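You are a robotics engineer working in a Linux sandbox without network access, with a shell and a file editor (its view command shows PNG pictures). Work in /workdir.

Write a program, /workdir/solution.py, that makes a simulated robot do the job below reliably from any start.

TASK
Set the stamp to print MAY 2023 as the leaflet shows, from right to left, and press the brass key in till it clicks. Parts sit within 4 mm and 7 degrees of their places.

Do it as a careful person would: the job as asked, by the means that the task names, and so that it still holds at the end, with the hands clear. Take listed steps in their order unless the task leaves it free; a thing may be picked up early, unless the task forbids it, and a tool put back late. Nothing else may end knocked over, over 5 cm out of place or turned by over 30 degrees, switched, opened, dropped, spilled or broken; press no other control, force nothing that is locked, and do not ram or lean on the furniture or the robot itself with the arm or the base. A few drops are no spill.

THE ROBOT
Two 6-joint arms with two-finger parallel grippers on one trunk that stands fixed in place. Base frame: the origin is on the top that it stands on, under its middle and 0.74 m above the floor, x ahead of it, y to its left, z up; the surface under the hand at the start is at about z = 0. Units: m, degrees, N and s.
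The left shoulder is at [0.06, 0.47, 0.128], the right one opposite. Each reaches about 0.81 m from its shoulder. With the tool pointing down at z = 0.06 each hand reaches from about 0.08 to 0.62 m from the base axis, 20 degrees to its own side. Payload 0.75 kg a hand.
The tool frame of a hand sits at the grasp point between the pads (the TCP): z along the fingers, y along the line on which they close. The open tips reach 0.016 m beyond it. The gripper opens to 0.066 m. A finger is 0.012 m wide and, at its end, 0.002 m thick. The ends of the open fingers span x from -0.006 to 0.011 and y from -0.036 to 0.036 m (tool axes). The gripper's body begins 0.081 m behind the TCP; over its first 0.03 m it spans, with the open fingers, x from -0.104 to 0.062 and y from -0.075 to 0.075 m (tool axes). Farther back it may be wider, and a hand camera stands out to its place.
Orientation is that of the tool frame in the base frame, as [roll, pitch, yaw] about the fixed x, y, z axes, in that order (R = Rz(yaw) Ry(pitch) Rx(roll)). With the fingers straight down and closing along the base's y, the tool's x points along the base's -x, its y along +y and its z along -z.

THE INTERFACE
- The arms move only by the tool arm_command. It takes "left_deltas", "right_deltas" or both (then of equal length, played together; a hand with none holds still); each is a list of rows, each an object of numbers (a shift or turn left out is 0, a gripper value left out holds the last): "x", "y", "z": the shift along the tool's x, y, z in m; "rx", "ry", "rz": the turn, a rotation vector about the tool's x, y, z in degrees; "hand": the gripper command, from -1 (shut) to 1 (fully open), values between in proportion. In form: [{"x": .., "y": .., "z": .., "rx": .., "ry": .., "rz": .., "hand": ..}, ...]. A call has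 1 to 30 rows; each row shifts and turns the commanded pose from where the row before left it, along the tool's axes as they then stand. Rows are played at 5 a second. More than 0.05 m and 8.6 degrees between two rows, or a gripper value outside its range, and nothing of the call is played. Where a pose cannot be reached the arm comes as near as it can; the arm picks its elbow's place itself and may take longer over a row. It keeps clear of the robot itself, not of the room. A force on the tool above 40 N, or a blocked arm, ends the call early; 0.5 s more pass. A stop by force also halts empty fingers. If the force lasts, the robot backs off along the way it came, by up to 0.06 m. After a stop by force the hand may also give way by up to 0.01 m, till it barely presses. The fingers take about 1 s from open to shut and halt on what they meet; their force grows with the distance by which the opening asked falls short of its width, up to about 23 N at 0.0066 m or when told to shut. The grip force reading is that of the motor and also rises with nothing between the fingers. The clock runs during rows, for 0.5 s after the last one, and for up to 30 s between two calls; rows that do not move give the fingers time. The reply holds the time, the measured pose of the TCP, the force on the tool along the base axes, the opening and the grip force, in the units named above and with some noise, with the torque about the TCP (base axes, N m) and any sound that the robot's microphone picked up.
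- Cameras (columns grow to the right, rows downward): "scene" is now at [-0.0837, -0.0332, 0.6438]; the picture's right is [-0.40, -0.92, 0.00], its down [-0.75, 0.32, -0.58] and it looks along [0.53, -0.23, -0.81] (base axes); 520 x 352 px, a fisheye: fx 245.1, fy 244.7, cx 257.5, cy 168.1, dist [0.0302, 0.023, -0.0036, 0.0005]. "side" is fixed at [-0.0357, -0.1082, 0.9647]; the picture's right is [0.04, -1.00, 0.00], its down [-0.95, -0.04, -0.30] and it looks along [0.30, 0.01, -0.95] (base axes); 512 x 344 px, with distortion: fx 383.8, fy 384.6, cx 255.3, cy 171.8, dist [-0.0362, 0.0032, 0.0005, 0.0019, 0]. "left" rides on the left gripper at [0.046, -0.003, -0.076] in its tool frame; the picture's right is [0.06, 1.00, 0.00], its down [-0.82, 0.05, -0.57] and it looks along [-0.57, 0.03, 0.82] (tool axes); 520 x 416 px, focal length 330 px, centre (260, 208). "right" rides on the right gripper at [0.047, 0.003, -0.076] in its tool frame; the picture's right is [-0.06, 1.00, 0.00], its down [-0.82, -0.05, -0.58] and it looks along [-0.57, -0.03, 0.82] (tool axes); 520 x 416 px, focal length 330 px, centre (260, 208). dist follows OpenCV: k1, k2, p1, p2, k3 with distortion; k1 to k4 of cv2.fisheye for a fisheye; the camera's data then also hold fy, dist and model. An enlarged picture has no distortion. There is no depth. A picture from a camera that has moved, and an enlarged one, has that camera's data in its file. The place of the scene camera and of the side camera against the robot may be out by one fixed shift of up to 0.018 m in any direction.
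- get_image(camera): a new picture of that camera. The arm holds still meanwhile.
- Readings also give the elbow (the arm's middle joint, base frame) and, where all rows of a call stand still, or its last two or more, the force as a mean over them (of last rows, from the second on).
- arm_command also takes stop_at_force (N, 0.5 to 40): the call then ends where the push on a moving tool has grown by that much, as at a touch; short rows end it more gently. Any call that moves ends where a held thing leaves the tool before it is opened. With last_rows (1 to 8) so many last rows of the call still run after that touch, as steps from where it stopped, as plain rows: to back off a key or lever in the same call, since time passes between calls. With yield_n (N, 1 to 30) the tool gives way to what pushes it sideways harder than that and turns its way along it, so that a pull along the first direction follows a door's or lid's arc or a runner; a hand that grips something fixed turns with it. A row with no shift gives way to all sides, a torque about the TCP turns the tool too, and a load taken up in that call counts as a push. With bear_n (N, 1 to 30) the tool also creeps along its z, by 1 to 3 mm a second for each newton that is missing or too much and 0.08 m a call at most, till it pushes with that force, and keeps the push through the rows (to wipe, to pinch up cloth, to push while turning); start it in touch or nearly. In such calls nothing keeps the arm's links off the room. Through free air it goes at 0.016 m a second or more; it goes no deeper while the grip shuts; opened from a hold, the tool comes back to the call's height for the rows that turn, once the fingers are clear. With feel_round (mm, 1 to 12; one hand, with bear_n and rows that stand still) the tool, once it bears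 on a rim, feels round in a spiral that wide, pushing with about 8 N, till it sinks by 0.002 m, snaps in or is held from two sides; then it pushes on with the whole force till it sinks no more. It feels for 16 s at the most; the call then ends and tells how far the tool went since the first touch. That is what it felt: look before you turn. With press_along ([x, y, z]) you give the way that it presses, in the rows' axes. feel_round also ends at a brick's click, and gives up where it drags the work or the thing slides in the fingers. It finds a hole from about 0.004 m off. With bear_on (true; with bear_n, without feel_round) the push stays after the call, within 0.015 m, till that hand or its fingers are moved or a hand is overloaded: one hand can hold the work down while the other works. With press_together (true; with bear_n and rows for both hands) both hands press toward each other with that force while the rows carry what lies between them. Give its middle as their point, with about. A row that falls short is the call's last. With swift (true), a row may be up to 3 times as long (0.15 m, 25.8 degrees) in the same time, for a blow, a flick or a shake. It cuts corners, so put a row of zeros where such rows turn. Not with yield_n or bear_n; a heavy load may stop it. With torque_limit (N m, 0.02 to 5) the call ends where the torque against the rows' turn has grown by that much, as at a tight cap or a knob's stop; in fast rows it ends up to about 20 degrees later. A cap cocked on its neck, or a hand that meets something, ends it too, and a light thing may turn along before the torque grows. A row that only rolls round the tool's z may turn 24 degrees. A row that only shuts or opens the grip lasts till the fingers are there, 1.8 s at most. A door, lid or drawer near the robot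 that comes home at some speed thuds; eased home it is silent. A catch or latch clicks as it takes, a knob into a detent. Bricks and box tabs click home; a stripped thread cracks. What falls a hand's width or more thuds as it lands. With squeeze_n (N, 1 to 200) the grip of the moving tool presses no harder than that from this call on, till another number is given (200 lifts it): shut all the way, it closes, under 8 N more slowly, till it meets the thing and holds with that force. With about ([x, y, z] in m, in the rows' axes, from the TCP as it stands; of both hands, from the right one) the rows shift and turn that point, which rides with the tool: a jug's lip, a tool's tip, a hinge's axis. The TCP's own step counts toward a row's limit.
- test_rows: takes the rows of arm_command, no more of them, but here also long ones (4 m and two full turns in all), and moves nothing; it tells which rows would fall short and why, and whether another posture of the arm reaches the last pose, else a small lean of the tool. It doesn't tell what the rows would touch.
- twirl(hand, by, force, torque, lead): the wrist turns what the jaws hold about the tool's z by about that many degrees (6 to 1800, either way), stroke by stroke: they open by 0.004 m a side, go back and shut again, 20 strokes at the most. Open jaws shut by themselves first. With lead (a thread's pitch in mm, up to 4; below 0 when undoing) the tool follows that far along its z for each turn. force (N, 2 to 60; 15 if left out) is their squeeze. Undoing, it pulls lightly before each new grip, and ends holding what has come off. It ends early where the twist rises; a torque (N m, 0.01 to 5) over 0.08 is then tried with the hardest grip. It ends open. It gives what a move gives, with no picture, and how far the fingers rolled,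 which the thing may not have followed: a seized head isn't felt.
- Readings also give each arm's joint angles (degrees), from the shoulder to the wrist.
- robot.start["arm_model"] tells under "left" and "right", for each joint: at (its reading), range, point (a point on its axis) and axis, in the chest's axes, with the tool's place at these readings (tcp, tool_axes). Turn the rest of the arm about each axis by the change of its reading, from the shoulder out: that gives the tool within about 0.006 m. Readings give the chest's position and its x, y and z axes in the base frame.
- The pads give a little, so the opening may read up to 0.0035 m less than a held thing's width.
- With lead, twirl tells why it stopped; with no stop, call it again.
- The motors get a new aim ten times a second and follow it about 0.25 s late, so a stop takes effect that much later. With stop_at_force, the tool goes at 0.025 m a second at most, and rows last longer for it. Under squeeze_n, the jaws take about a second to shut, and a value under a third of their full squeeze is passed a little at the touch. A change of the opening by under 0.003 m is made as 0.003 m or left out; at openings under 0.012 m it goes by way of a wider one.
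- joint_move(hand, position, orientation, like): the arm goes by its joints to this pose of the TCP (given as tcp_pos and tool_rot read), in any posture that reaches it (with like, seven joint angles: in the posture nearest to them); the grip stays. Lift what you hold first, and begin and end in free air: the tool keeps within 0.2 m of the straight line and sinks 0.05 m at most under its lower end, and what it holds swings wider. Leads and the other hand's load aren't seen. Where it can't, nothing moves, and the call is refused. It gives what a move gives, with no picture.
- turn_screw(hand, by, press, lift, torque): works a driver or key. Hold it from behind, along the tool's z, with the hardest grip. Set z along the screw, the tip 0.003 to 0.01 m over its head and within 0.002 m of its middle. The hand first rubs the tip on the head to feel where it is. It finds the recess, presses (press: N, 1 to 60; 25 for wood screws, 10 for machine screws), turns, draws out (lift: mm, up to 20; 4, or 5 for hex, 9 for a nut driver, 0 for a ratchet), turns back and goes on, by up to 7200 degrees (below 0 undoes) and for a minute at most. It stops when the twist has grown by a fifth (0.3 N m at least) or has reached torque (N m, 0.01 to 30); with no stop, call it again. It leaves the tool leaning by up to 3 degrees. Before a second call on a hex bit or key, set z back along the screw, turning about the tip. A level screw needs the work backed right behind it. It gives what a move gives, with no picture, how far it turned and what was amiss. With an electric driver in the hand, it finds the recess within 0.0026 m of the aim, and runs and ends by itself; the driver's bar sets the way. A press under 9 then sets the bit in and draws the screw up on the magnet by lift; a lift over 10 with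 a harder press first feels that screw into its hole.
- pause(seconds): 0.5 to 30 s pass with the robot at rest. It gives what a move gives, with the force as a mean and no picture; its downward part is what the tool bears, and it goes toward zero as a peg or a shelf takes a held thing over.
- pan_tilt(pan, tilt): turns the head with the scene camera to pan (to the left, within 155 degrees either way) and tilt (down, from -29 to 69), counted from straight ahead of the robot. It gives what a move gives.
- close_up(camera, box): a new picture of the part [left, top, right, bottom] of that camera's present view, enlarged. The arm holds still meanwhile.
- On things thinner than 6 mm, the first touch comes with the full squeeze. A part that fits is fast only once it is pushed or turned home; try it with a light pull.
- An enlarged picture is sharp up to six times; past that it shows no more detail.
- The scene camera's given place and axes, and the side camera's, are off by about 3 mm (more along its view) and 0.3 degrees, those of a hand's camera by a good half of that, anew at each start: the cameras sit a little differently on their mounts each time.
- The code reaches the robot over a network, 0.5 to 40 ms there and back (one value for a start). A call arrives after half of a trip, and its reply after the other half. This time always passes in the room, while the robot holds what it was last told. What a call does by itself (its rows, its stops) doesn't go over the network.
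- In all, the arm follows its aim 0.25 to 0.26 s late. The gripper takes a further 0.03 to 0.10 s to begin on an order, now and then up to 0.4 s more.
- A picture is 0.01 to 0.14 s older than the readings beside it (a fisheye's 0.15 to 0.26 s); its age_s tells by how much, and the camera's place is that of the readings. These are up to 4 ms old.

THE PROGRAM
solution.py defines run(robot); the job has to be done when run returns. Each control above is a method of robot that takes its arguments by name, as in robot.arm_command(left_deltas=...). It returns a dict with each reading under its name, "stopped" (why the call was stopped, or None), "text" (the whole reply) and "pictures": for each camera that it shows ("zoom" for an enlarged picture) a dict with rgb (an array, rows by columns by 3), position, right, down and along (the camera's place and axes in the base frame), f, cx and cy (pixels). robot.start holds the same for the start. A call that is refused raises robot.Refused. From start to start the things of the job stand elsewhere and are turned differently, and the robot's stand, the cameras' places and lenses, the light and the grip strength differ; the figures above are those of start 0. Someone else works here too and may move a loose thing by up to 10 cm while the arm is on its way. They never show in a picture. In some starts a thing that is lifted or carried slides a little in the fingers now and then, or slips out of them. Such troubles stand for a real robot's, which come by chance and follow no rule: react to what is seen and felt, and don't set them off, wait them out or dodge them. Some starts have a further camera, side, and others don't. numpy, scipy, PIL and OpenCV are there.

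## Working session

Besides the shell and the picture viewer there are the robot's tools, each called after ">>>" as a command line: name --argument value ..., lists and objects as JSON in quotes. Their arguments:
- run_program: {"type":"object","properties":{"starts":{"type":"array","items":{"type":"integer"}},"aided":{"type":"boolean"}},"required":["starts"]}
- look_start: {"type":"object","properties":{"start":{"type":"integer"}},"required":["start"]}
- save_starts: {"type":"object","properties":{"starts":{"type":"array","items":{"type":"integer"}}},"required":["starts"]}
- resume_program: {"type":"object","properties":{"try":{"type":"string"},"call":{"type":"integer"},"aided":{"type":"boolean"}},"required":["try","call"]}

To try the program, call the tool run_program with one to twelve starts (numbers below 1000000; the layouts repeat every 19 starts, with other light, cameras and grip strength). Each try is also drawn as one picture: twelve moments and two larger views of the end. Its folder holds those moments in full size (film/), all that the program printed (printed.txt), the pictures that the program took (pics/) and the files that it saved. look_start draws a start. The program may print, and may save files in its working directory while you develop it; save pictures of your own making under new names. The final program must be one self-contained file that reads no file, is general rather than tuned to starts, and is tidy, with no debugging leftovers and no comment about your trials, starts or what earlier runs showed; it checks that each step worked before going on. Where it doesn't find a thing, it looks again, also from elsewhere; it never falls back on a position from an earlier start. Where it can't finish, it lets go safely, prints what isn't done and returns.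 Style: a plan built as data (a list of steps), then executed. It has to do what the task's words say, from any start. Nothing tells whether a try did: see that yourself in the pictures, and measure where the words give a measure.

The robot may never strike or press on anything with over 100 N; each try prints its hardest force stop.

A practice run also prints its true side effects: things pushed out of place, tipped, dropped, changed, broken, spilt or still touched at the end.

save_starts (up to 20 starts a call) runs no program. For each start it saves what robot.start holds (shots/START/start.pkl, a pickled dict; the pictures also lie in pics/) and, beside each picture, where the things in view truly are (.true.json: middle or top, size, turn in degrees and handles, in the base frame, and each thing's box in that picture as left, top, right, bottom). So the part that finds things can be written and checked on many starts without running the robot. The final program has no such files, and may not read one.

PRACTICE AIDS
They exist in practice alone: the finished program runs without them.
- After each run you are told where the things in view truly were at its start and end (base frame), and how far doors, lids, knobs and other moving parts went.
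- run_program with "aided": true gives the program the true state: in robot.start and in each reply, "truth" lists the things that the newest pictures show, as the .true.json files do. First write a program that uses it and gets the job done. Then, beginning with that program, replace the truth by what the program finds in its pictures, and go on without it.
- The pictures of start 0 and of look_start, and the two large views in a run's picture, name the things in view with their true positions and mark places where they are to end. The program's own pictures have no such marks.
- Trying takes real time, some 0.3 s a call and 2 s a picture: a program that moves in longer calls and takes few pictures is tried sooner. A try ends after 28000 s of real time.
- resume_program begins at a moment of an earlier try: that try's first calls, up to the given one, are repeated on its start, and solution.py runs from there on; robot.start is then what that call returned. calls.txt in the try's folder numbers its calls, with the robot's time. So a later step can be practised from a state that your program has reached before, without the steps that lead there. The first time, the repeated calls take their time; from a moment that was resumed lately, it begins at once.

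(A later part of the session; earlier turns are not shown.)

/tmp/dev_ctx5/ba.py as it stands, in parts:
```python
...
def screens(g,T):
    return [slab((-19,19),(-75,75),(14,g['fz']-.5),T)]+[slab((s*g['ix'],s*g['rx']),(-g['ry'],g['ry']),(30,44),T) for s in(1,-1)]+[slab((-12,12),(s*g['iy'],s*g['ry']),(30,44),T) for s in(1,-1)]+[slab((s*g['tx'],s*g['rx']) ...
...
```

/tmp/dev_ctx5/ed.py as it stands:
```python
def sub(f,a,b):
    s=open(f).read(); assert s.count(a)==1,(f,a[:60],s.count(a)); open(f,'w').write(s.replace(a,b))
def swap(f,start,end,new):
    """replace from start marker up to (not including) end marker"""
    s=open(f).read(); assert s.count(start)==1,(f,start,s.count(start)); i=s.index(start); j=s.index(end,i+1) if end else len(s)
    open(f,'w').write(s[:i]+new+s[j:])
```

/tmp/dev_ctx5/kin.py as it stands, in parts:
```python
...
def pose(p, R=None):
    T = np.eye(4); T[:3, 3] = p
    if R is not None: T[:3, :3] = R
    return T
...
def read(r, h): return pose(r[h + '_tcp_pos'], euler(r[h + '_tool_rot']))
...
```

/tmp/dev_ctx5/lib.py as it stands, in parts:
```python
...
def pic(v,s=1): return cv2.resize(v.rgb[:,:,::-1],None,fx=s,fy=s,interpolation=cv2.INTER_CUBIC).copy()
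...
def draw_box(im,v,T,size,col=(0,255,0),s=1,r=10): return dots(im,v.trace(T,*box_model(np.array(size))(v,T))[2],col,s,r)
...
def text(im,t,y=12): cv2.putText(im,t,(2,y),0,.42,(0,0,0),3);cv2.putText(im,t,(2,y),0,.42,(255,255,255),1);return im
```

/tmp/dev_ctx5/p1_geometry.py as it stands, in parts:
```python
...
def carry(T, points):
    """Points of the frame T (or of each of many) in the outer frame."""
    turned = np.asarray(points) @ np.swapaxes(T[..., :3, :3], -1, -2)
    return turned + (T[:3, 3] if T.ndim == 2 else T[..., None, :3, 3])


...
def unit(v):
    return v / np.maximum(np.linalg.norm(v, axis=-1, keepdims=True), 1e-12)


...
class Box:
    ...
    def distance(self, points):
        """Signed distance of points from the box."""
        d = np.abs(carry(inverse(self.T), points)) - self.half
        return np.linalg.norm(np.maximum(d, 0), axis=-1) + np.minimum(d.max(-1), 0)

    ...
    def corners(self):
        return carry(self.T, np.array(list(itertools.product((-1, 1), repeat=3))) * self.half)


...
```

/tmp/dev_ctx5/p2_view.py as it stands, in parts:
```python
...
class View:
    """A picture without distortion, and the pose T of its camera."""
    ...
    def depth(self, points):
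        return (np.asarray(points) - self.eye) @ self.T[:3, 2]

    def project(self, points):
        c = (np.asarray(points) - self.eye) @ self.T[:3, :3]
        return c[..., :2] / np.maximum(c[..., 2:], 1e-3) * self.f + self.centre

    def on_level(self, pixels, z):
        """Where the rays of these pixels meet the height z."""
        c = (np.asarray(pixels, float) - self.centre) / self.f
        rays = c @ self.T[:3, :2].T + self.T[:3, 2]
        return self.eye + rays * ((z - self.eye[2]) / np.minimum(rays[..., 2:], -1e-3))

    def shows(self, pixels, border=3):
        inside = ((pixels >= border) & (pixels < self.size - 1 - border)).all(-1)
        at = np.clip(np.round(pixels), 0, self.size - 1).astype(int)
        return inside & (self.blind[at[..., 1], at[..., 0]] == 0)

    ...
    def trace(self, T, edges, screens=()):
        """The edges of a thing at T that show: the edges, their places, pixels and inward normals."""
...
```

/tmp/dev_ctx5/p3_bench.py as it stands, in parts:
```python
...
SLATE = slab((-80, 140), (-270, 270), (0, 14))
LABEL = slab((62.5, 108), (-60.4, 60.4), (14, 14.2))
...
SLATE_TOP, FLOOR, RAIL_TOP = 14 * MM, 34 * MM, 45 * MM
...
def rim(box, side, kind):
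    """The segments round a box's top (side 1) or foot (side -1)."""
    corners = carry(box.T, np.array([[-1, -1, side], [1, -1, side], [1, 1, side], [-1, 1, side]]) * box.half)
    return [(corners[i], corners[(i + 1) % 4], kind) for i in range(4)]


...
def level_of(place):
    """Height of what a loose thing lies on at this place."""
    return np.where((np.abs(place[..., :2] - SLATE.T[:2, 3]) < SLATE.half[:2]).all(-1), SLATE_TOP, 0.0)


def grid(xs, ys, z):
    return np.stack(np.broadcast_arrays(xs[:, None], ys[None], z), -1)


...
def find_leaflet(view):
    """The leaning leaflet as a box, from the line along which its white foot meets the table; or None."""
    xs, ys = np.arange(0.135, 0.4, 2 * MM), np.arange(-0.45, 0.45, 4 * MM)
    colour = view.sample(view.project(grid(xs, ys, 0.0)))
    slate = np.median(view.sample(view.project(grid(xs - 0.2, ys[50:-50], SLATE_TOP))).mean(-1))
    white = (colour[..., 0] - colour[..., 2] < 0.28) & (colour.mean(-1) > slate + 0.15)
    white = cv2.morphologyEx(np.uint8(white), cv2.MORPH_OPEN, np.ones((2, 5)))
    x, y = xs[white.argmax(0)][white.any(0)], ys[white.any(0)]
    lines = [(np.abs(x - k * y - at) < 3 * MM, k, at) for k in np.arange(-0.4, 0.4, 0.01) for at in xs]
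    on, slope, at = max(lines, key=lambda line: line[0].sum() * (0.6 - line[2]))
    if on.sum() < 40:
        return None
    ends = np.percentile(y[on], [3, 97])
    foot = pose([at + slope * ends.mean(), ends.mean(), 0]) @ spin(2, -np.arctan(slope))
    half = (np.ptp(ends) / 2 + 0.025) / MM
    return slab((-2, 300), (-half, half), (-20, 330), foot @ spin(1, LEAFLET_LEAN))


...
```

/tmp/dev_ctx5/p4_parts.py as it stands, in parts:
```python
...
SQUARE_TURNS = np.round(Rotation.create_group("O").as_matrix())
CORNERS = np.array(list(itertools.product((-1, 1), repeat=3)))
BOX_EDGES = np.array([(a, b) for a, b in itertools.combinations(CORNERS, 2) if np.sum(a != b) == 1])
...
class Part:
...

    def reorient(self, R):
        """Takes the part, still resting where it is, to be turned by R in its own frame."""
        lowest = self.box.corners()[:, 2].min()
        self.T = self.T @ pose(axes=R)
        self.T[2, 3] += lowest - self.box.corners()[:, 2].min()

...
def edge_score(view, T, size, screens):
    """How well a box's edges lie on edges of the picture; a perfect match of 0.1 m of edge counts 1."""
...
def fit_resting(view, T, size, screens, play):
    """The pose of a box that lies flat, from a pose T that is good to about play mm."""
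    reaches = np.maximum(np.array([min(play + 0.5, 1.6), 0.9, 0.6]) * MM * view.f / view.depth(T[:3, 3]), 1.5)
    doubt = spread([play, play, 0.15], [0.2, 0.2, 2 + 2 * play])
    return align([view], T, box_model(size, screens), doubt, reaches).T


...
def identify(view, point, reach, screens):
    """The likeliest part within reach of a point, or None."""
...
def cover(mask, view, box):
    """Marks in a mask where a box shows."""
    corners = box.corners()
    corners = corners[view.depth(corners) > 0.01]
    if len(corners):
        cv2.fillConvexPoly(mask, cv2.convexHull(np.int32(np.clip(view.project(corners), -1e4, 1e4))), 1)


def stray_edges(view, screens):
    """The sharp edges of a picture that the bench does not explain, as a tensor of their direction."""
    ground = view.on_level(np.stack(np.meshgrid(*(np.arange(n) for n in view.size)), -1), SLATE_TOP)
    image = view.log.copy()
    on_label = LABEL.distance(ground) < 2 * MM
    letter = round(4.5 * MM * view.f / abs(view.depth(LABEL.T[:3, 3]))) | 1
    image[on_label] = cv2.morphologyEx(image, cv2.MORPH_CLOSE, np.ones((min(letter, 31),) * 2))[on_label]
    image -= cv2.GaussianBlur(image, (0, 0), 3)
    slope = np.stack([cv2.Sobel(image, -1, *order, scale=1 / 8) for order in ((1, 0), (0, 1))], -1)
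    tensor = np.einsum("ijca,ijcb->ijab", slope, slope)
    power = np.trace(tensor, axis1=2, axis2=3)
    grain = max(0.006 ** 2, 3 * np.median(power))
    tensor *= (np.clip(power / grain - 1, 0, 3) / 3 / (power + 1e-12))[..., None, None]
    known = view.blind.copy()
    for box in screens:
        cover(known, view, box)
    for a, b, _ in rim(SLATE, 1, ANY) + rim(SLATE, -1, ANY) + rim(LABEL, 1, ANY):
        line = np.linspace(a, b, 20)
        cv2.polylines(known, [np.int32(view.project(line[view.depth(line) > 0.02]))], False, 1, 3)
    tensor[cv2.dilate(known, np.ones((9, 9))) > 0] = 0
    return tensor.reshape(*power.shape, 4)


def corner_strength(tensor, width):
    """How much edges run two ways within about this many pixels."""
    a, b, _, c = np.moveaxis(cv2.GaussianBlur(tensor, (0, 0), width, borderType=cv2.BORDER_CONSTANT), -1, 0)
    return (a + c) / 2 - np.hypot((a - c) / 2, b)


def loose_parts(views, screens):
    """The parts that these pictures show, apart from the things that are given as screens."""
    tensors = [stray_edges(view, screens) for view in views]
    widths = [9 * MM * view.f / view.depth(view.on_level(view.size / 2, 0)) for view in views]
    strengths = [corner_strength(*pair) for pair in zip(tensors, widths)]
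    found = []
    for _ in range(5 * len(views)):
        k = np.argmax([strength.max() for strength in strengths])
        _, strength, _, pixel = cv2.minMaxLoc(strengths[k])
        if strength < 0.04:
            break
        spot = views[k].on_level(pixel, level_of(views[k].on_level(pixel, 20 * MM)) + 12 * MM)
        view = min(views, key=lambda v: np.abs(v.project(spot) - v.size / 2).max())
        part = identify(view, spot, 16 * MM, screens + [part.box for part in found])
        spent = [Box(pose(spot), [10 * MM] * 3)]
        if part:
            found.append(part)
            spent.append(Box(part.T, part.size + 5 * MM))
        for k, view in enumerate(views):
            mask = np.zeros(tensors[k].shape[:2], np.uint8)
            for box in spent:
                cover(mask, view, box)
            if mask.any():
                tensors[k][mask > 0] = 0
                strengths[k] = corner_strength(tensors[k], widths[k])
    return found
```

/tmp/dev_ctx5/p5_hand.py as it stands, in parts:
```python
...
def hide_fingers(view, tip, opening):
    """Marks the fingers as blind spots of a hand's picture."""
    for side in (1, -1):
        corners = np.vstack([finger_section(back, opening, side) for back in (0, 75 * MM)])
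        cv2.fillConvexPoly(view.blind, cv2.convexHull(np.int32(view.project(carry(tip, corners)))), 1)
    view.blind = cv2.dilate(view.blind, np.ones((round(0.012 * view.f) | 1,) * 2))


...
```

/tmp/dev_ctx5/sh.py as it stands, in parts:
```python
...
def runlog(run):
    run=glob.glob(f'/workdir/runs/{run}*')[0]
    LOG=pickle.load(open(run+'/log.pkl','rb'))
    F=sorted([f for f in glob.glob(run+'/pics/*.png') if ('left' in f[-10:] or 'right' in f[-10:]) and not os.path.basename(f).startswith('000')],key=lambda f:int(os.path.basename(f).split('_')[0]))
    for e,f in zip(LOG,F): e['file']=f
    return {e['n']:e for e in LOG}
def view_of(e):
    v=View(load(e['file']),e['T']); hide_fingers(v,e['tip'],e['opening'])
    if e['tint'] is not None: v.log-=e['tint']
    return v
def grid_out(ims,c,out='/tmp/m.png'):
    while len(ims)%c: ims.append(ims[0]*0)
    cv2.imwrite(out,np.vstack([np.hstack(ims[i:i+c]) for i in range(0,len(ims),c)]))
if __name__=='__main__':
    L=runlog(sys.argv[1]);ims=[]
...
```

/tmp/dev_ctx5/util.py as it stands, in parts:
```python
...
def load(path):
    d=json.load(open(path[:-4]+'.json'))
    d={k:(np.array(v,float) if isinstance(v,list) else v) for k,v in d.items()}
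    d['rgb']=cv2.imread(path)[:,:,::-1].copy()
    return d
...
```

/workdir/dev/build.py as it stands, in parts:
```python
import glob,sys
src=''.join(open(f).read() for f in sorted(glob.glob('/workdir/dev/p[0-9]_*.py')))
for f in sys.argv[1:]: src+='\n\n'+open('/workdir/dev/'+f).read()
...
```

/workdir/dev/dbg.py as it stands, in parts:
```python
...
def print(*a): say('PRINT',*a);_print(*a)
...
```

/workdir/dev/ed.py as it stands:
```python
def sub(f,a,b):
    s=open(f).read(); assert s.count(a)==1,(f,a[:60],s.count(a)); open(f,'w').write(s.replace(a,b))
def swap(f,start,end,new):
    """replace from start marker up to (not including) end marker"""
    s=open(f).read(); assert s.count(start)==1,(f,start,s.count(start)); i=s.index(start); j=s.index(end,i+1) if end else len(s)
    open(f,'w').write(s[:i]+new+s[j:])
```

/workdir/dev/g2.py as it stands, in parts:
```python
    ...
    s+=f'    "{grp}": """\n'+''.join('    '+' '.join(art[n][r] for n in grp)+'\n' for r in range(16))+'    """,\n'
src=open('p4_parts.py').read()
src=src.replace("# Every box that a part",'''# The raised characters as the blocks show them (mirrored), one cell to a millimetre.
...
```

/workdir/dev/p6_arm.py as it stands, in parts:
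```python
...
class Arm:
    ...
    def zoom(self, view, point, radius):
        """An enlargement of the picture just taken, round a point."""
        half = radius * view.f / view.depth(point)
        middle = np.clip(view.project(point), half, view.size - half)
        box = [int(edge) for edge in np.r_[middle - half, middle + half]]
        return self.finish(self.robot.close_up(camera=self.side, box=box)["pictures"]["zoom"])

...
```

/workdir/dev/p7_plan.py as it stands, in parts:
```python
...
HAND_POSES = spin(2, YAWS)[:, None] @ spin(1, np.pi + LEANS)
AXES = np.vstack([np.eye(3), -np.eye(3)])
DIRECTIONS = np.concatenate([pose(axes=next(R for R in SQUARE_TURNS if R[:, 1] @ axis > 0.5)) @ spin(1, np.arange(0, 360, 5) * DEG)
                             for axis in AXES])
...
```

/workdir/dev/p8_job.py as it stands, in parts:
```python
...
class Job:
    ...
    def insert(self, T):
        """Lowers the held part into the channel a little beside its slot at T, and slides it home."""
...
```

View /tmp/m.png

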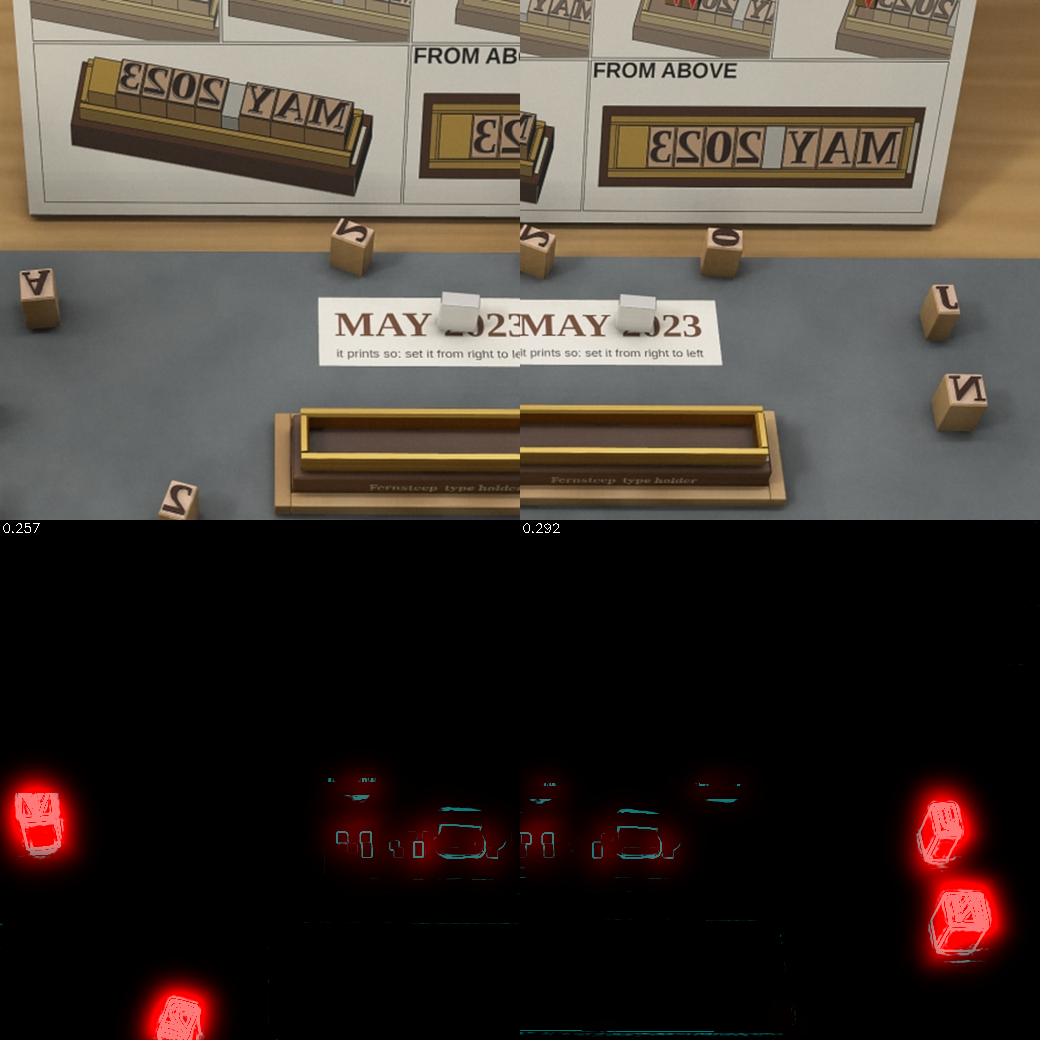

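```bash
cd /workdir/dev; cat > /tmp/e.py <<'E'
import sys; sys.path.insert(0,'/workdir/dev')
from ed import *
sub('p3_bench.py',"(-half, half), (-20, 330), foot","(-half, half), (0, 330), foot")
swap('p4_parts.py',"def stray_edges(","def corner_strength",'''def stray_edges(view, screens):
    """The sharp edges of a picture that the bench does not explain, as a tensor of their direction."""
    image = view.log - cv2.GaussianBlur(view.log, (0, 0), 3)
    slope = np.stack([cv2.Sobel(image, -1, *order, scale=1 / 8) for order in ((1, 0), (0, 1))], -1)
    tensor = np.einsum("ijca,ijcb->ijab", slope, slope)
    power = np.trace(tensor, axis1=2, axis2=3)
    grain = max(0.006 ** 2, 3 * np.median(power))
    tensor *= (np.clip(power / grain - 1, 0, 3) / 3 / (power + 1e-12))[..., None, None]
    for a, b, _ in rim(SLATE, 1, ANY) + rim(SLATE, -1, ANY):
        line = np.linspace(a, b, 20)
        pixels = view.project(line[view.depth(line) > 0.02])
        if len(pixels) > 1:
            along = unit(pixels[-1] - pixels[0])
            band = cv2.polylines(np.zeros_like(view.blind), [np.int32(pixels)], False, 1, 11) > 0
            tensor[band] *= (tensor[band] @ along @ along > 0.15)[:, None, None]
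    known = view.blind.copy()
    for box in [LABEL, *screens]:
        cover(known, view, box)
    tensor[cv2.dilate(known, np.ones((9, 9))) > 0] = 0
    return tensor.reshape(*power.shape, 4)


''')
swap('p4_parts.py',"def loose_parts(",None,'''def loose_parts(views, screens):
    """The parts that these pictures show, apart from the things that are given as screens."""
    tensors = [stray_edges(view, screens) for view in views]
    widths = [9 * MM * view.f / view.depth(view.on_level(view.size / 2, 0)) for view in views]
    strengths = [corner_strength(*pair) for pair in zip(tensors, widths)]
    found = []

    def search(spot, least):
        view = min(views, key=lambda v: np.abs(v.project(spot) - v.size / 2).max())
        part = view.shows(view.project(spot)) and identify(view, spot, 16 * MM, screens + [part.box for part in found])
        if part and part.score > least:
            found.append(part)
            return [Box(part.T, part.size + 5 * MM)]
        return []
    for _ in range(5 * len(views)):
        k = np.argmax([strength.max() for strength in strengths])
        _, strength, _, pixel = cv2.minMaxLoc(strengths[k])
        if strength < 0.04:
            break
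        spot = views[k].on_level(pixel, level_of(views[k].on_level(pixel, 20 * MM)) + 12 * MM)
        spent = [Box(pose(spot), [10 * MM] * 3)] + search(spot, 0.15)
        for k, view in enumerate(views):
            mask = np.zeros(tensors[k].shape[:2], np.uint8)
            for box in spent:
                cover(mask, view, box)
            if mask.any():
                tensors[k][mask > 0] = 0
                strengths[k] = corner_strength(tensors[k], widths[k])
    for spot in grid(np.array([66, 94]) * MM, np.arange(-56, 57, 28) * MM, SLATE_TOP + 10 * MM).reshape(-1, 3):
        search(spot, 0.15)      # the label's print would drown the edges of a part on it
    return found
''')
E
python3 /tmp/e.py; export OMP_NUM_THREADS=1; time python3 sv.py 023 025 027
```

```text
023_start0 L0 14s FALSE spacer(-75,-254|0.17)
023_start12 L12 18s 
023_start15 L15 22s 
023_start8 L8 19s 
025_start1 L1 29s FALSE spacer(284,217|0.15) FALSE spacer(181,196|0.16) FALSE spacer(256,211|0.28) FALSE spacer(68,49|0.17)
025_start2 L2 20s 
025_start3 L3 27s 2as3(79,-22|0.27,-1.29)
025_start6 L6 14s 
025_start7 L7 17s 
025_start9 L9 18s 
027_start20 L1 26s 
027_start22 L3 27s 2as3(79,-22|0.33,-1.47)
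027_start24 L5 16s FALSE U(-30,235|1.37) FALSE 4(30,236|0.85)
027_start25 L6 28s 
027_start28 L9 17s MISS 2(23,-220) FALSE 2(96,-214|0.77)
027_start40 L2 14s 
real	2m55.161s
user	5m34.081s
sys	0m0.613s
```

```bash
cd /workdir/dev; cat > /tmp/e.py <<'E'
import sys; sys.path.insert(0,'/workdir/dev')
from ed import *
swap('p4_parts.py',"def loose_parts(",None,'''def loose_parts(views, screens):
    """The parts that these pictures show, apart from the things that are given as screens."""
    def search(spot, screens):
        view = min(views, key=lambda v: np.abs(v.project(spot) - v.size / 2).max())
        return identify(view, spot, 16 * MM, screens) if view.shows(view.project(spot)) else None
    found = []      # the label's print would drown the edges of a part on it, so all of it is searched
    spots = grid(np.array([66, 94]) * MM, np.arange(-56, 57, 28) * MM, SLATE_TOP + 10 * MM).reshape(-1, 3)
    for part in sorted(filter(None, (search(spot, screens) for spot in spots)), key=lambda part: -part.score):
        if part.score > 0.25 and LABEL.distance(part.place * [1, 1, 0]) < 20 * MM and not any(map(part.overlaps, found)):
            found.append(part)
    tensors = [stray_edges(view, screens + [part.box for part in found]) for view in views]
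    widths = [9 * MM * view.f / view.depth(view.on_level(view.size / 2, 0)) for view in views]
    strengths = [corner_strength(*pair) for pair in zip(tensors, widths)]
    for _ in range(5 * len(views)):
        k = np.argmax([strength.max() for strength in strengths])
        _, strength, _, pixel = cv2.minMaxLoc(strengths[k])
        if strength < 0.04:
            break
        spot = views[k].on_level(pixel, level_of(views[k].on_level(pixel, 20 * MM)) + 12 * MM)
        part = search(spot, screens + [part.box for part in found])
        spent = [Box(pose(spot), [10 * MM] * 3)]
        if part:
            found.append(part)
            spent.append(Box(part.T, part.size + 5 * MM))
        for k, view in enumerate(views):
            mask = np.zeros(tensors[k].shape[:2], np.uint8)
            for box in spent:
                cover(mask, view, box)
            if mask.any():
                tensors[k][mask > 0] = 0
                strengths[k] = corner_strength(tensors[k], widths[k])
    return found
''')
sub('p4_parts.py',"    def reorient(self, R):",'''    def overlaps(self, other):
        return other.box.distance(carry(self.T, grid3(-0.35, 0, 0.35) * self.size)).min() < 0

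    def reorient(self, R):''')
sub('p4_parts.py',"grid3(-0.35, 0, 0.35) * self.size","np.vstack([CORNERS, AXES]) * 0.35 * self.size")
sub('p7_plan.py',"AXES = np.vstack([np.eye(3), -np.eye(3)])\n","")
sub('p4_parts.py',"CORNERS = np.array(","AXES = np.vstack([np.eye(3), -np.eye(3)])\nCORNERS = np.array(")
E
python3 /tmp/e.py; export OMP_NUM_THREADS=1; time python3 sv.py 023 025 027
```

```text
023_start0 L0 14s FALSE spacer(-75,-254|0.17)
023_start12 L12 13s 
023_start15 L15 23s 
023_start8 L8 16s 
025_start1 L1 25s FALSE spacer(284,217|0.15) FALSE spacer(181,196|0.16) FALSE spacer(256,211|0.28)
025_start2 L2 20s 
025_start3 L3 29s 
025_start6 L6 19s 
025_start7 L7 18s 
025_start9 L9 20s 
027_start20 L1 23s 
027_start22 L3 24s 
027_start24 L5 15s FALSE U(-30,235|1.37) FALSE 4(30,236|0.85)
027_start25 L6 29s 
027_start28 L9 16s MISS 2(23,-220) FALSE 2(96,-214|0.77)
027_start40 L2 17s 
real	2m51.059s
user	5m28.987s
sys	0m0.888s
```

```bash
cd /workdir/runs; cat > ../dev/sl.py <<'E'
import re,glob,sys
for r in [r for a in sys.argv[1:] for r in sorted(glob.glob(f'/workdir/runs/{a}*'))]:
    try: L=open(r+'/dbg.txt').read().split('\n')
    except: continue
    for l in L:
        m=re.search(r'slid \[(.*?)\]',l)
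        if m:
            v=[float(x) for x in m[1].split()]
            if max(map(abs,v[:3]))>1.6 or abs(v[3])>3: print(r[-11:],l[:150])
        m=re.search(r'ERR \[(.*?)\]',l)
        if m and 'held' in l:
            v=[float(x) for x in m[1].split()]
            if 2.2<max(map(abs,v))<30: print(r[-11:],'E',l[:150])
E
python3 ../dev/sl.py 027; grep -h "STOPPED\|HEARD.*thud" 02[3-7]*/dbg.txt | cut -c1-200 | head; grep -B3 -A6 "not where" 027_start22/dbg.txt | cut -c1-250
```

```text
027_start20 [439s #360]   held 2 0.43>0.68 slid [-3.1 -0.   5.3 -0.1] at [ 46.2  90.9 102.9] lean -5 ERR [-1.8  0.9 -4.5] tilt 0 yaw 157.0
027_start20 E [439s #360]   held 2 0.43>0.68 slid [-3.1 -0.   5.3 -0.1] at [ 46.2  90.9 102.9] lean -5 ERR [-1.8  0.9 -4.5] tilt 0 yaw 157.0
027_start20 E [446s #364]   held 2 0.68>0.48 slid [-0.   0.2 -0.1  0.8] at [ 0.2 38.1 86. ] lean -5 ERR [ 0.2 -1.9 -4.4] tilt 0 yaw -90.0
027_start20 E [449s #367]   held 2 0.48>0.53 slid [-0.   0.2 -0.3  0.6] at [ 0.4 37.6 63.6] lean -6 ERR [ 0.4 -2.4 -4.8] tilt 1 yaw -90.0
027_start20 [456s #374]   held 2 0.53>0.70 slid [ 2.2 -0.1 -4.6 -3.2] at [-0.2 38.2 49.3] lean -6 ERR [ 0.8  1.2 -0.1] tilt 1 yaw -90.0
027_start20 [557s #453]   held key -0.09>0.29 slid [ 1.9 -0.1  2.  -1. ] at [ 79. 122.  43.] lean -50 ERR [ 0.  0. -0.] tilt 1 yaw 15.0
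027_start25 [225s #170]   held A 0.76>0.89 slid [-0.6 -0.2  1.8 -1.1] at [ -20.8 -238.3  106.9] lean 0 ERR [ 1.2 -0.3 -1.5] tilt 1 yaw -30.0
027_start25 E [273s #210]   held Y 0.70>0.77 slid [-0.1 -0.1  0.5 -1.3] at [ -0.1 -12.1  83.9] lean 21 ERR [-0.1 -0.1  2.5] tilt 1 yaw -90.0
027_start25 E [275s #212]   held Y 0.77>0.76 slid [ 0.1 -0.1 -0.2 -0.3] at [ -0.4 -14.5  67.2] lean 22 ERR [-0.4 -0.5  2.8] tilt 1 yaw -90.0
027_start25 E [283s #220]   held Y 0.76>0.76 slid [-0.  -0.1  0.  -0. ] at [  0.5 -15.7  48.8] lean 22 ERR [-0.5  0.3  2.4] tilt 1 yaw -90.0
027_start25 [447s #368]   held 2 0.56>0.56 slid [-0.4  0.1  5.1 -0. ] at [ 0.4 39.3 80. ] lean -5 ERR [-0.6 -1.7 -2.4] tilt 1 yaw -90.0
027_start25 E [447s #368]   held 2 0.56>0.56 slid [-0.4  0.1  5.1 -0. ] at [ 0.4 39.3 80. ] lean -5 ERR [-0.6 -1.7 -2.4] tilt 1 yaw -90.0
027_start25 E [450s #370]   held 2 0.56>0.65 slid [-0.   0.1 -0.1  0.2] at [ 0.3 37.6 66.6] lean -5 ERR [-0.7 -1.4 -2.8] tilt 1 yaw -90.0
027_start25 E [456s #376]   held 2 0.65>0.51 slid [-0.  -0.  -0.3 -0.2] at [ 0.4 36.1 43.9] lean -5 ERR [-0.6 -0.9 -2.5] tilt 0 yaw -90.0
027_start25 [608s #502]   held key 0.35>0.25 slid [ -0.2   0.3  -2.7 -12.9] at [ 0.5 58.7 46.4] lean -5 ERR [-0.5 -0.3  1.4] tilt 180 yaw -90.0
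027_start28 [116s #84]   held M 0.41>0.28 slid [ 0.1 -0.   2.1  0.9] at [80.9 39.4 43. ] lean 1 ERR [-0.1  0.4 -1. ] tilt 91 yaw -73.0
027_start28 [397s #328]   held 2 0.63>0.72 slid [ 0.4 -0.  -1.9 -8.5] at [-0.1  7.5 48.5] lean 5 ERR [-0.1  0.5  2.1] tilt 0 yaw -90.0
027_start40 [174s #143]   held A 0.43>0.49 slid [-0.9 -0.1  1.6 -7.2] at [  1.4 150.9 103.9] lean 34 ERR [ 0.4 -0.1 -2.1] tilt 89 yaw 71.0
027_start40 [275s #225]   held Y 0.91>0.86 slid [ 0.2  0.1 -1.1 -4.5] at [  0.1 -16.2  46.4] lean -1 ERR [ 0.1 -0.2  0. ] tilt 1 yaw -90.0
027_start40 [323s #258]   held spacer 0.41>0.26 slid [-0.  -0.1  0.1 -5.8] at [81.1 49.2 46.3] lean -54 ERR [ 0.1  0.2 -0.7] tilt 1 yaw -105.0
027_start40 [361s #289]   held spacer 0.30>0.48 slid [-2.2 -0.   4.8  1.4] at [93.1 -9.  96.8] lean -5 ERR [ 1.1  2.  -4.2] tilt 1 yaw -121.0
027_start40 E [361s #289]   held spacer 0.30>0.48 slid [-2.2 -0.   4.8  1.4] at [93.1 -9.  96.8] lean -5 ERR [ 1.1  2.  -4.2] tilt 1 yaw -121.0
027_start40 E [369s #293]   held spacer 0.48>0.06 slid [ 0.1 -0.   0.5 -0.8] at [-0.7 -0.8 81.4] lean -7 ERR [ 0.3 -2.8 -4.6] tilt 2 yaw 90.0
027_start40 E [373s #295]   held spacer 0.06>0.03 slid [ 0.   0.2  0.  -0.3] at [-1.  -1.7 63.5] lean -7 ERR [-0.  -2.7 -4.5] tilt 1 yaw 90.0
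027_start40 E [380s #302]   held spacer 0.03>-0.02 slid [ 0.  -0.1  0.  -0.1] at [-0.1 -5.  43.2] lean -6 ERR [-0.1 -3.  -4.8] tilt 1 yaw 90.0
027_start40 [409s #329]   held 2 0.61>0.76 slid [-0.1 -0.   2.4 -1.4] at [ 0.5 13.2 83.3] lean -11 ERR [ 0.5  1.2 -2.1] tilt 1 yaw -90.0
027_start40 E [421s #338]   held 2 0.68>0.52 slid [ 0.  -0.1  0.1  0.5] at [ 0.3  7.5 44.7] lean -9 ERR [ 0.3  0.5 -2.7] tilt 1 yaw -90.0
027_start40 [476s #380]   held 0 0.70>0.78 slid [ 0.2  0.1 -2.1 -4.1] at [ 0.2 21.4 49.4] lean 10 ERR [0.2 0.4 2. ] tilt 0 yaw 90.0
027_start40 [742s #610]   held key 0.29>0.41 slid [-0.9  0.1  1.8 -0.6] at [ 89.5 100.4  43.3] lean 1 ERR [-0.5  0.4 -1.7] tilt 179 yaw 15.0
[1356s #1133] STOPPED stopped in row 1 (right hand): the force on the tool passed its limit at 40 N (the readings are from after the stop); the commanded pose is now the measured one
[685s #569] STOPPED stopped in row 2 (right hand): the force on the tool passed its limit at 40 N (the readings are from after the stop); the commanded pose is now the measured one
[704s #548] STOPPED stopped in row 3 (left hand): the force on the tool passed its limit at 40 N (the readings are from after the stop); the commanded pose is now the measured one
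[571s #507] STOPPED stopped in row 1 (left hand): the force on the tool passed its limit at 42 N (the readings are from after the stop); the commanded pose is now the measured one
[314s #250] STOPPED stopped in row 3 (right hand): the force on the tool passed its limit at 41 N (the readings are from after the stop); the commanded pose is now the measured one
[224s #179] STOPPED stopped in row 2 (right hand): the force on the tool passed its limit at 42 N (the readings are from after the stop); the commanded pose is now the measured one
[222s #184] STOPPED stopped in row 3 (left hand): the force on the tool passed its limit at 41 N (the readings are from after the stop); the commanded pose is now the measured one
[233s #195] STOPPED stopped in row 3 (left hand): the force on the tool passed its limit at 40 N (the readings are from after the stop); the commanded pose is now the measured one
[327s #202] STOPPED stopped in row 11 (right hand): the force on the tool passed its limit at 40 N (the readings are from after the stop); the commanded pose is now the measured one
[406s #320] STOPPED stopped in row 3 (left hand): the force on the tool passed its limit at 40 N (the readings are from after the stop); the commanded pose is now the measured one
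[420s #337]   held 2 0.64>0.69 slid [ 0.  -0.1  1.5 -0.9] at [ 0.  35.7 44.6] lean -1 ERR [ 0.  -0.3 -1.8] tilt 1 yaw -90.0
[427s #344] CHECK 2 1.14 [ 0.  -0.6 -0.  -0.   0.   0.3] ERR [ 0.  -0.5 -0. ] tilt 0 yaw -90.0
[435s #349] inspect right 3 -> 3 0.8 up [ 1. -0. -0.] [ 164.8 -169.1   10. ] moved [-0.1 -0.3 -0. ] {'J': -0.05} ERR [-0.2 -1.1 -0. ] tilt 90 yaw -70.0
[445s #355] PRINT the 3 is not where it was; looking again
[453s #365] survey 4(30,236|0.87) U(-30,235|1.33) N(29,-181|1.13) J(89,-180|0.93) key~(-78,-180|0.60) 3~(170,-133|0.74)
[470s #370] inspect right 3 -> 3 0.76 up [ 1. -0. -0.] [ 169.9 -133.4   10. ] moved [-0.  -0.5 -0. ] {'J': -0.05, '2': -0.38, '0': -0.38} ERR [-0.1 -1.4 -0. ] tilt 90 yaw -69.0
[488s #384]   settle True 8 [ 0.3 -0.2  0.3  0.1  0.1  0. ]
[489s #385]   shut right 0.0114 30.2
[491s #388]   held 3 -0.28>-0.32 slid [ 0.   0.1  0.1 -0.1] at [ 169.7 -132.3  110.5] lean 5 ERR [-0.3 -1.3 -0.5] tilt 90 yaw -70.0
[504s #394]   held 3 -0.32>-0.01 slid [-0.1 -0.4  1.  -0.1] at [119.9 -50.3  44. ] lean 5 ERR [-0.1 -1.3 -1. ] tilt 90 yaw 0.0
```

```bash
cd /workdir/dev; python3 - <<'E'
from sh import *
ims=[]
for r,ns in (('027_start20',(358,360,374)),('027_start40',(287,289,293))):
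    L=runlog(r)
    for a in ns:
        e=L[min(L,key=lambda n:abs(n-a))]; v=view_of(e); im=pic(v,2)
        if e.get('fit') is not None: draw_box(im,v,e['tip']@e['fit'],SIZES[e['held'][0]],r=14,s=2)
        if e.get('held'): draw_box(im,v,e['tip']@e['held'][1],SIZES[e['held'][0]],(0,0,255),r=14,s=2)
        ims.append(text(im[170:630,290:750].copy(),str(e['n'])))
grid_out(ims,3)
E
```

```text
(no output)
```

View /tmp/m.png

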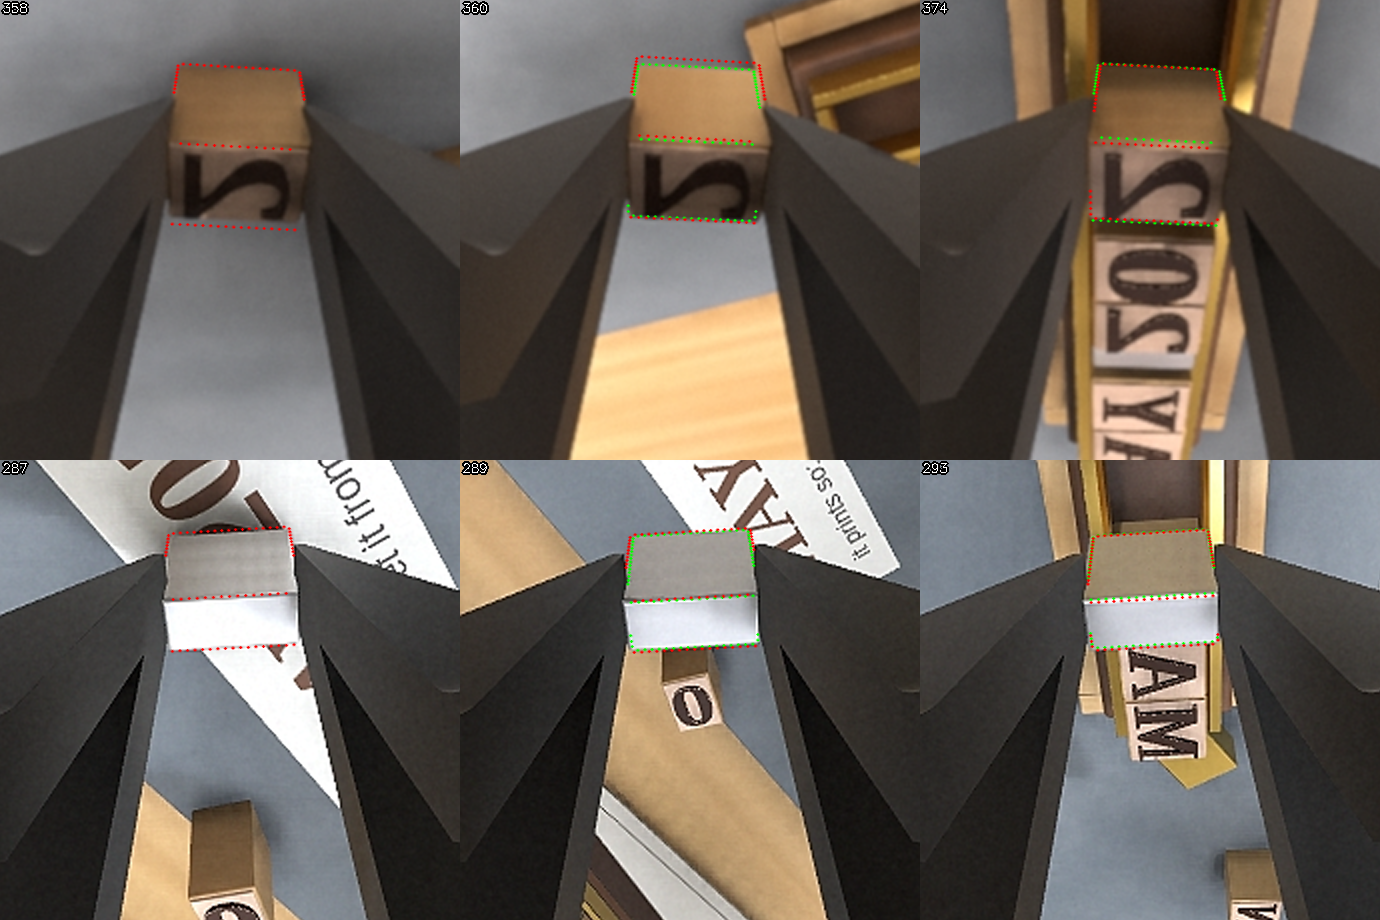

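```bash
cd /workdir/dev; cat > hv.py <<'E'
from sh import *
ims=[]
for spec in sys.argv[1:]:
    r,ns=spec.split(':');L=runlog(r)
    for a in map(int,ns.split(',')):
        e=L[min(L,key=lambda n:abs(n-a))]; v=view_of(e); im=pic(v,2)
        if e.get('held'): draw_box(im,v,e['tip']@e['held'][1],SIZES[e['held'][0]],(0,0,255),r=14,s=2)
        if e.get('fit') is not None: draw_box(im,v,e['tip']@e['fit'],SIZES[e['held'][0]],r=14,s=2)
        ims.append(text(im[170:500,350:690].copy(),str(e['n'])))
grid_out(ims,int(os.environ.get('C',4)))
E
python3 hv.py 027_start25:362,364,368,376 027_start40:323,325,329,338; grep "held" ../runs/027_start25/dbg.txt | grep "#36[0-9]" | cut -c1-150;  grep "held" ../runs/027_start40/dbg.txt | grep "#32[0-9]" | cut -c1-150
```

```text
[442s #364]   held 2 0.57>0.56 slid [ 0.  -0.1  0.1  0.2] at [ 69.2 231.6 107.7] lean -5 ERR [-0.8  0.6  0.3] tilt 0 yaw -172.0
[447s #368]   held 2 0.56>0.56 slid [-0.4  0.1  5.1 -0. ] at [ 0.4 39.3 80. ] lean -5 ERR [-0.6 -1.7 -2.4] tilt 1 yaw -90.0
[406s #325]   held 2 0.54>0.61 slid [-0.  -0.  -0.1  0.6] at [-46.  -92.3 105.9] lean -10 ERR [-0.  -0.3  0.5] tilt 1 yaw -74.0
[409s #329]   held 2 0.61>0.76 slid [-0.1 -0.   2.4 -1.4] at [ 0.5 13.2 83.3] lean -11 ERR [ 0.5  1.2 -2.1] tilt 1 yaw -90.0
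```

View /tmp/m.png

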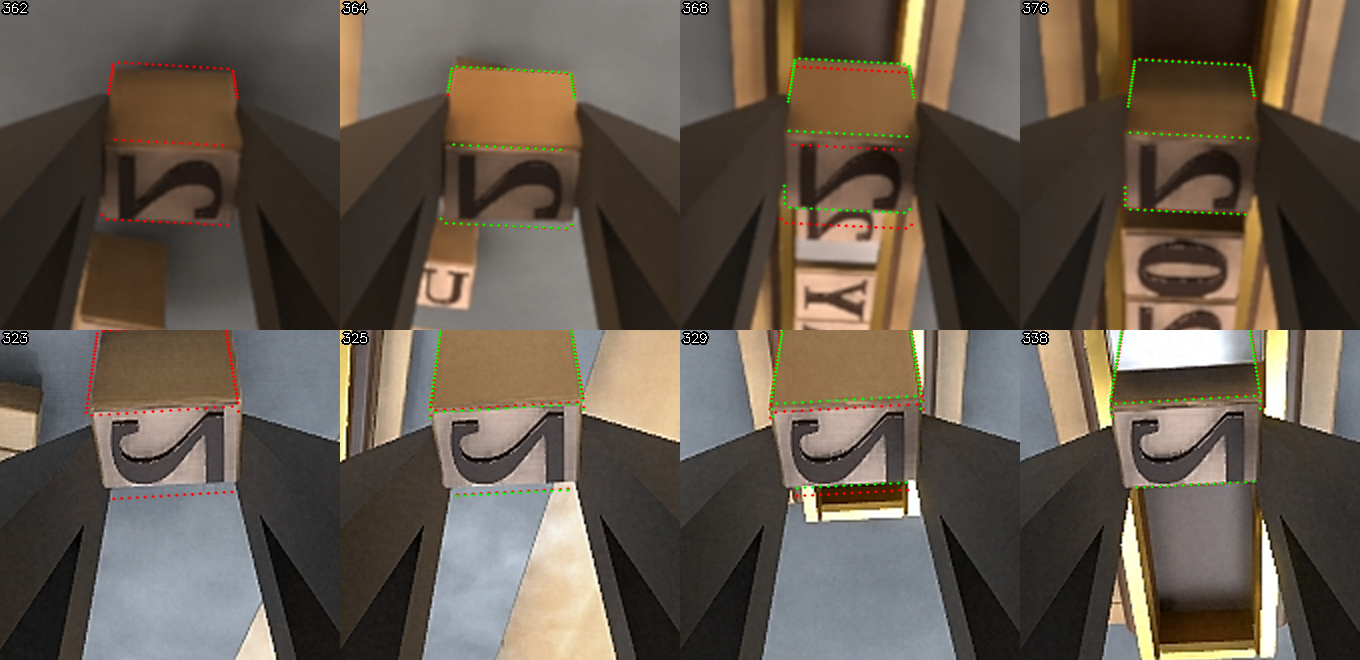

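```bash
cd /workdir/dev; cat > sz.py <<'E'
from sh import *
import lib,re
from multiprocessing import Pool
def one(run):
    L=runlog(run);d=glob.glob(f'/workdir/runs/{run}*')[0];out=[]
    Z_={int(os.path.basename(f).split('_')[0]):f for f in glob.glob(d+'/pics/*zoom.png')}
    for l in open(d+'/dbg.txt'):
        m=re.search(r'#(\d+)\] inspect \w+ \w+ -> (\w+) (\S+) up \[(.*?)\] \[(.*?)\]',l)
        if not m or float(m[3])<.45: continue
        n=int(m[1]);e=L.get(n-1)
        if not e or n not in Z_: continue
        T,f,c,pt=e['zooms'][0];v=View(load(Z_[n]),T);hide_fingers(v,e['tip'],e['opening']);v.log-=e['tint']
        scr=[Box(T,2*h) for T,h in e['screens'] if np.linalg.norm(T[:3,3]-pt)>.005]+[SLATE]+HOLDER
        p=identify(v,np.array(m[5].split(),float)*MM,6*MM,scr)
        if not p or p.name!=m[2]: continue
        size=p.size.copy();T=p.T;low=p.box.corners()[:,2].min()
        for it in range(2):
          for ax in range(3):
            best=[]
            for dd in np.arange(-1,1.01,.2)*MM/(1+it):
                s=size.copy();s[ax]+=dd;T2=T.copy();T2[2,3]+=low-Box(T2,s).corners()[:,2].min();T2=fit_resting(v,T2,s,scr,.4)
                best.append((edge_score(v,T2,s,scr),s,T2))
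            _,size,T=max(best,key=lambda b:b[0])
        out.append((p.name,p.upright,size*1e3))
    return out
if __name__=='__main__':
    runs=[os.path.basename(r) for a in sys.argv[1:] for r in sorted(glob.glob(f'/workdir/runs/{a}*'))]
    with Pool(2) as P: R=sum(P.map(one,runs),[])
    for n in SIZES:
        S=np.array([s for k,u,s in R if k==n])
        if len(S): print(n,len(S),'median',np.median(S,0),'mad',np.median(abs(S-np.median(S,0)),0))
E
OMP_NUM_THREADS=1 python3 sz.py 023 027; python3 - <<'E'
import re,glob,collections,numpy as np
D=collections.defaultdict(list)
for f in glob.glob('/workdir/runs/02[3-7]*/dbg.txt'):
    L=[l for l in open(f) if ' shut ' in l or ' held ' in l]
    for a,b in zip(L,L[1:]):
        if ' shut ' in a and ' held ' in b and 'PRINT' not in a:
            D[b.split('held ')[1].split()[0]].append(round(float(a.split()[4])*1e3,1))
for k,v in D.items(): print(k,sorted(collections.Counter(v).items()))
E
```

```text
M 1 median [18.6 21.4 24.6] mad [0. 0. 0.]
M [(18.8, 2), (18.9, 14), (19.0, 1), (19.1, 1), (19.8, 3)]
A [(18.8, 3), (18.9, 7), (19.0, 1), (19.1, 3)]
Y [(18.8, 2), (18.9, 5), (19.0, 1), (19.1, 1)]
spacer [(18.7, 1), (18.8, 2), (18.9, 5), (19.0, 3), (19.1, 1)]
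2 [(18.8, 4), (18.9, 10), (19.0, 3), (19.1, 2)]
0 [(18.8, 2), (18.9, 7), (19.0, 1), (19.1, 1)]
3 [(11.4, 2), (18.8, 2), (18.9, 5), (19.0, 1), (19.1, 1)]
key [(12.9, 4), (13.0, 4), (18.8, 15), (18.9, 22), (19.0, 13), (19.1, 23)]
N [(18.9, 1), (19.8, 1)]
```

```bash
cd /workdir/dev; ls ../runs/027_start20/pics | grep png | sed -n 30,48p | tr '\n' ' '; grep inspect ../runs/027_start20/dbg.txt | head -3 | cut -c1-100; python3 -c "
from sh import *
L=runlog('027_start20');print([(n,os.path.basename(e['file']),'zooms' in e) for n,e in L.items()][10:22])"
```

```text
070_zoom.png 071_zoom.png 072_zoom.png 073_zoom.png 074_zoom.png 080_right.png 081_zoom.png 088_right.png 095_right.png 097_right.png 104_right.png 107_right.png 114_right.png 121_right.png 122_zoom.png 126_right.png 127_zoom.png 134_right.png 139_right.png [98s #68] inspect right M -> M 1.25 up [0. 0. 1.] [129.5  74.3  26.4] moved [ 0.7  0.3 -0. ] {} ERR 
[145s #108] inspect right A -> A 1.14 up [-0. -0.  1.] [ -42.5 -116.9   26.4] moved [-0.4 -0.2  0. ]
[186s #145] inspect right Y -> Y 1.18 up [-0.  0.  1.] [ -79.8 -145.9   26.4] moved [-0.4 -1.1  0. ]
[(51, '061_right.png', False), (54, '065_right.png', False), (67, '080_right.png', True), (74, '088_right.png', False), (80, '095_right.png', False), (82, '097_right.png', False), (87, '104_right.png', False), (90, '107_right.png', False), (96, '114_right.png', False), (102, '121_right.png', True), (107, '126_right.png', True), (114, '134_right.png', False)]
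```

```bash
cd /workdir/dev; python3 - <<'E'
from ed import *
sub('sz.py',"        if not e or n not in Z_: continue\n","        if not e: continue\n        n=int(os.path.basename(e['file']).split('_')[0])+1\n")
E
OMP_NUM_THREADS=1 python3 sz.py 020 023 027
```

```text
M 22 median [19.75 20.55 24.95] mad [0.15 0.45 0.35]
A 12 median [19.85 17.4  23.95] mad [0.05 0.15 0.15]
Y 9 median [19.4 16.2 25.1] mad [0.3 0.2 0.7]
2 20 median [19.9 13.4 23.8] mad [0.1 0.1 0.1]
0 11 median [19.8 13.9 24.8] mad [0.3 0.4 0.3]
3 12 median [19.65 12.2  24.6 ] mad [0.15 0.1  0.3 ]
N 2 median [20.15 20.   24.35] mad [0.35 0.1  0.25]
spacer 11 median [19.9  8.8 21. ] mad [0.1 0.2 0.2]
key 34 median [19.8 13.8 21. ] mad [0.2 0.1 0.3]
```

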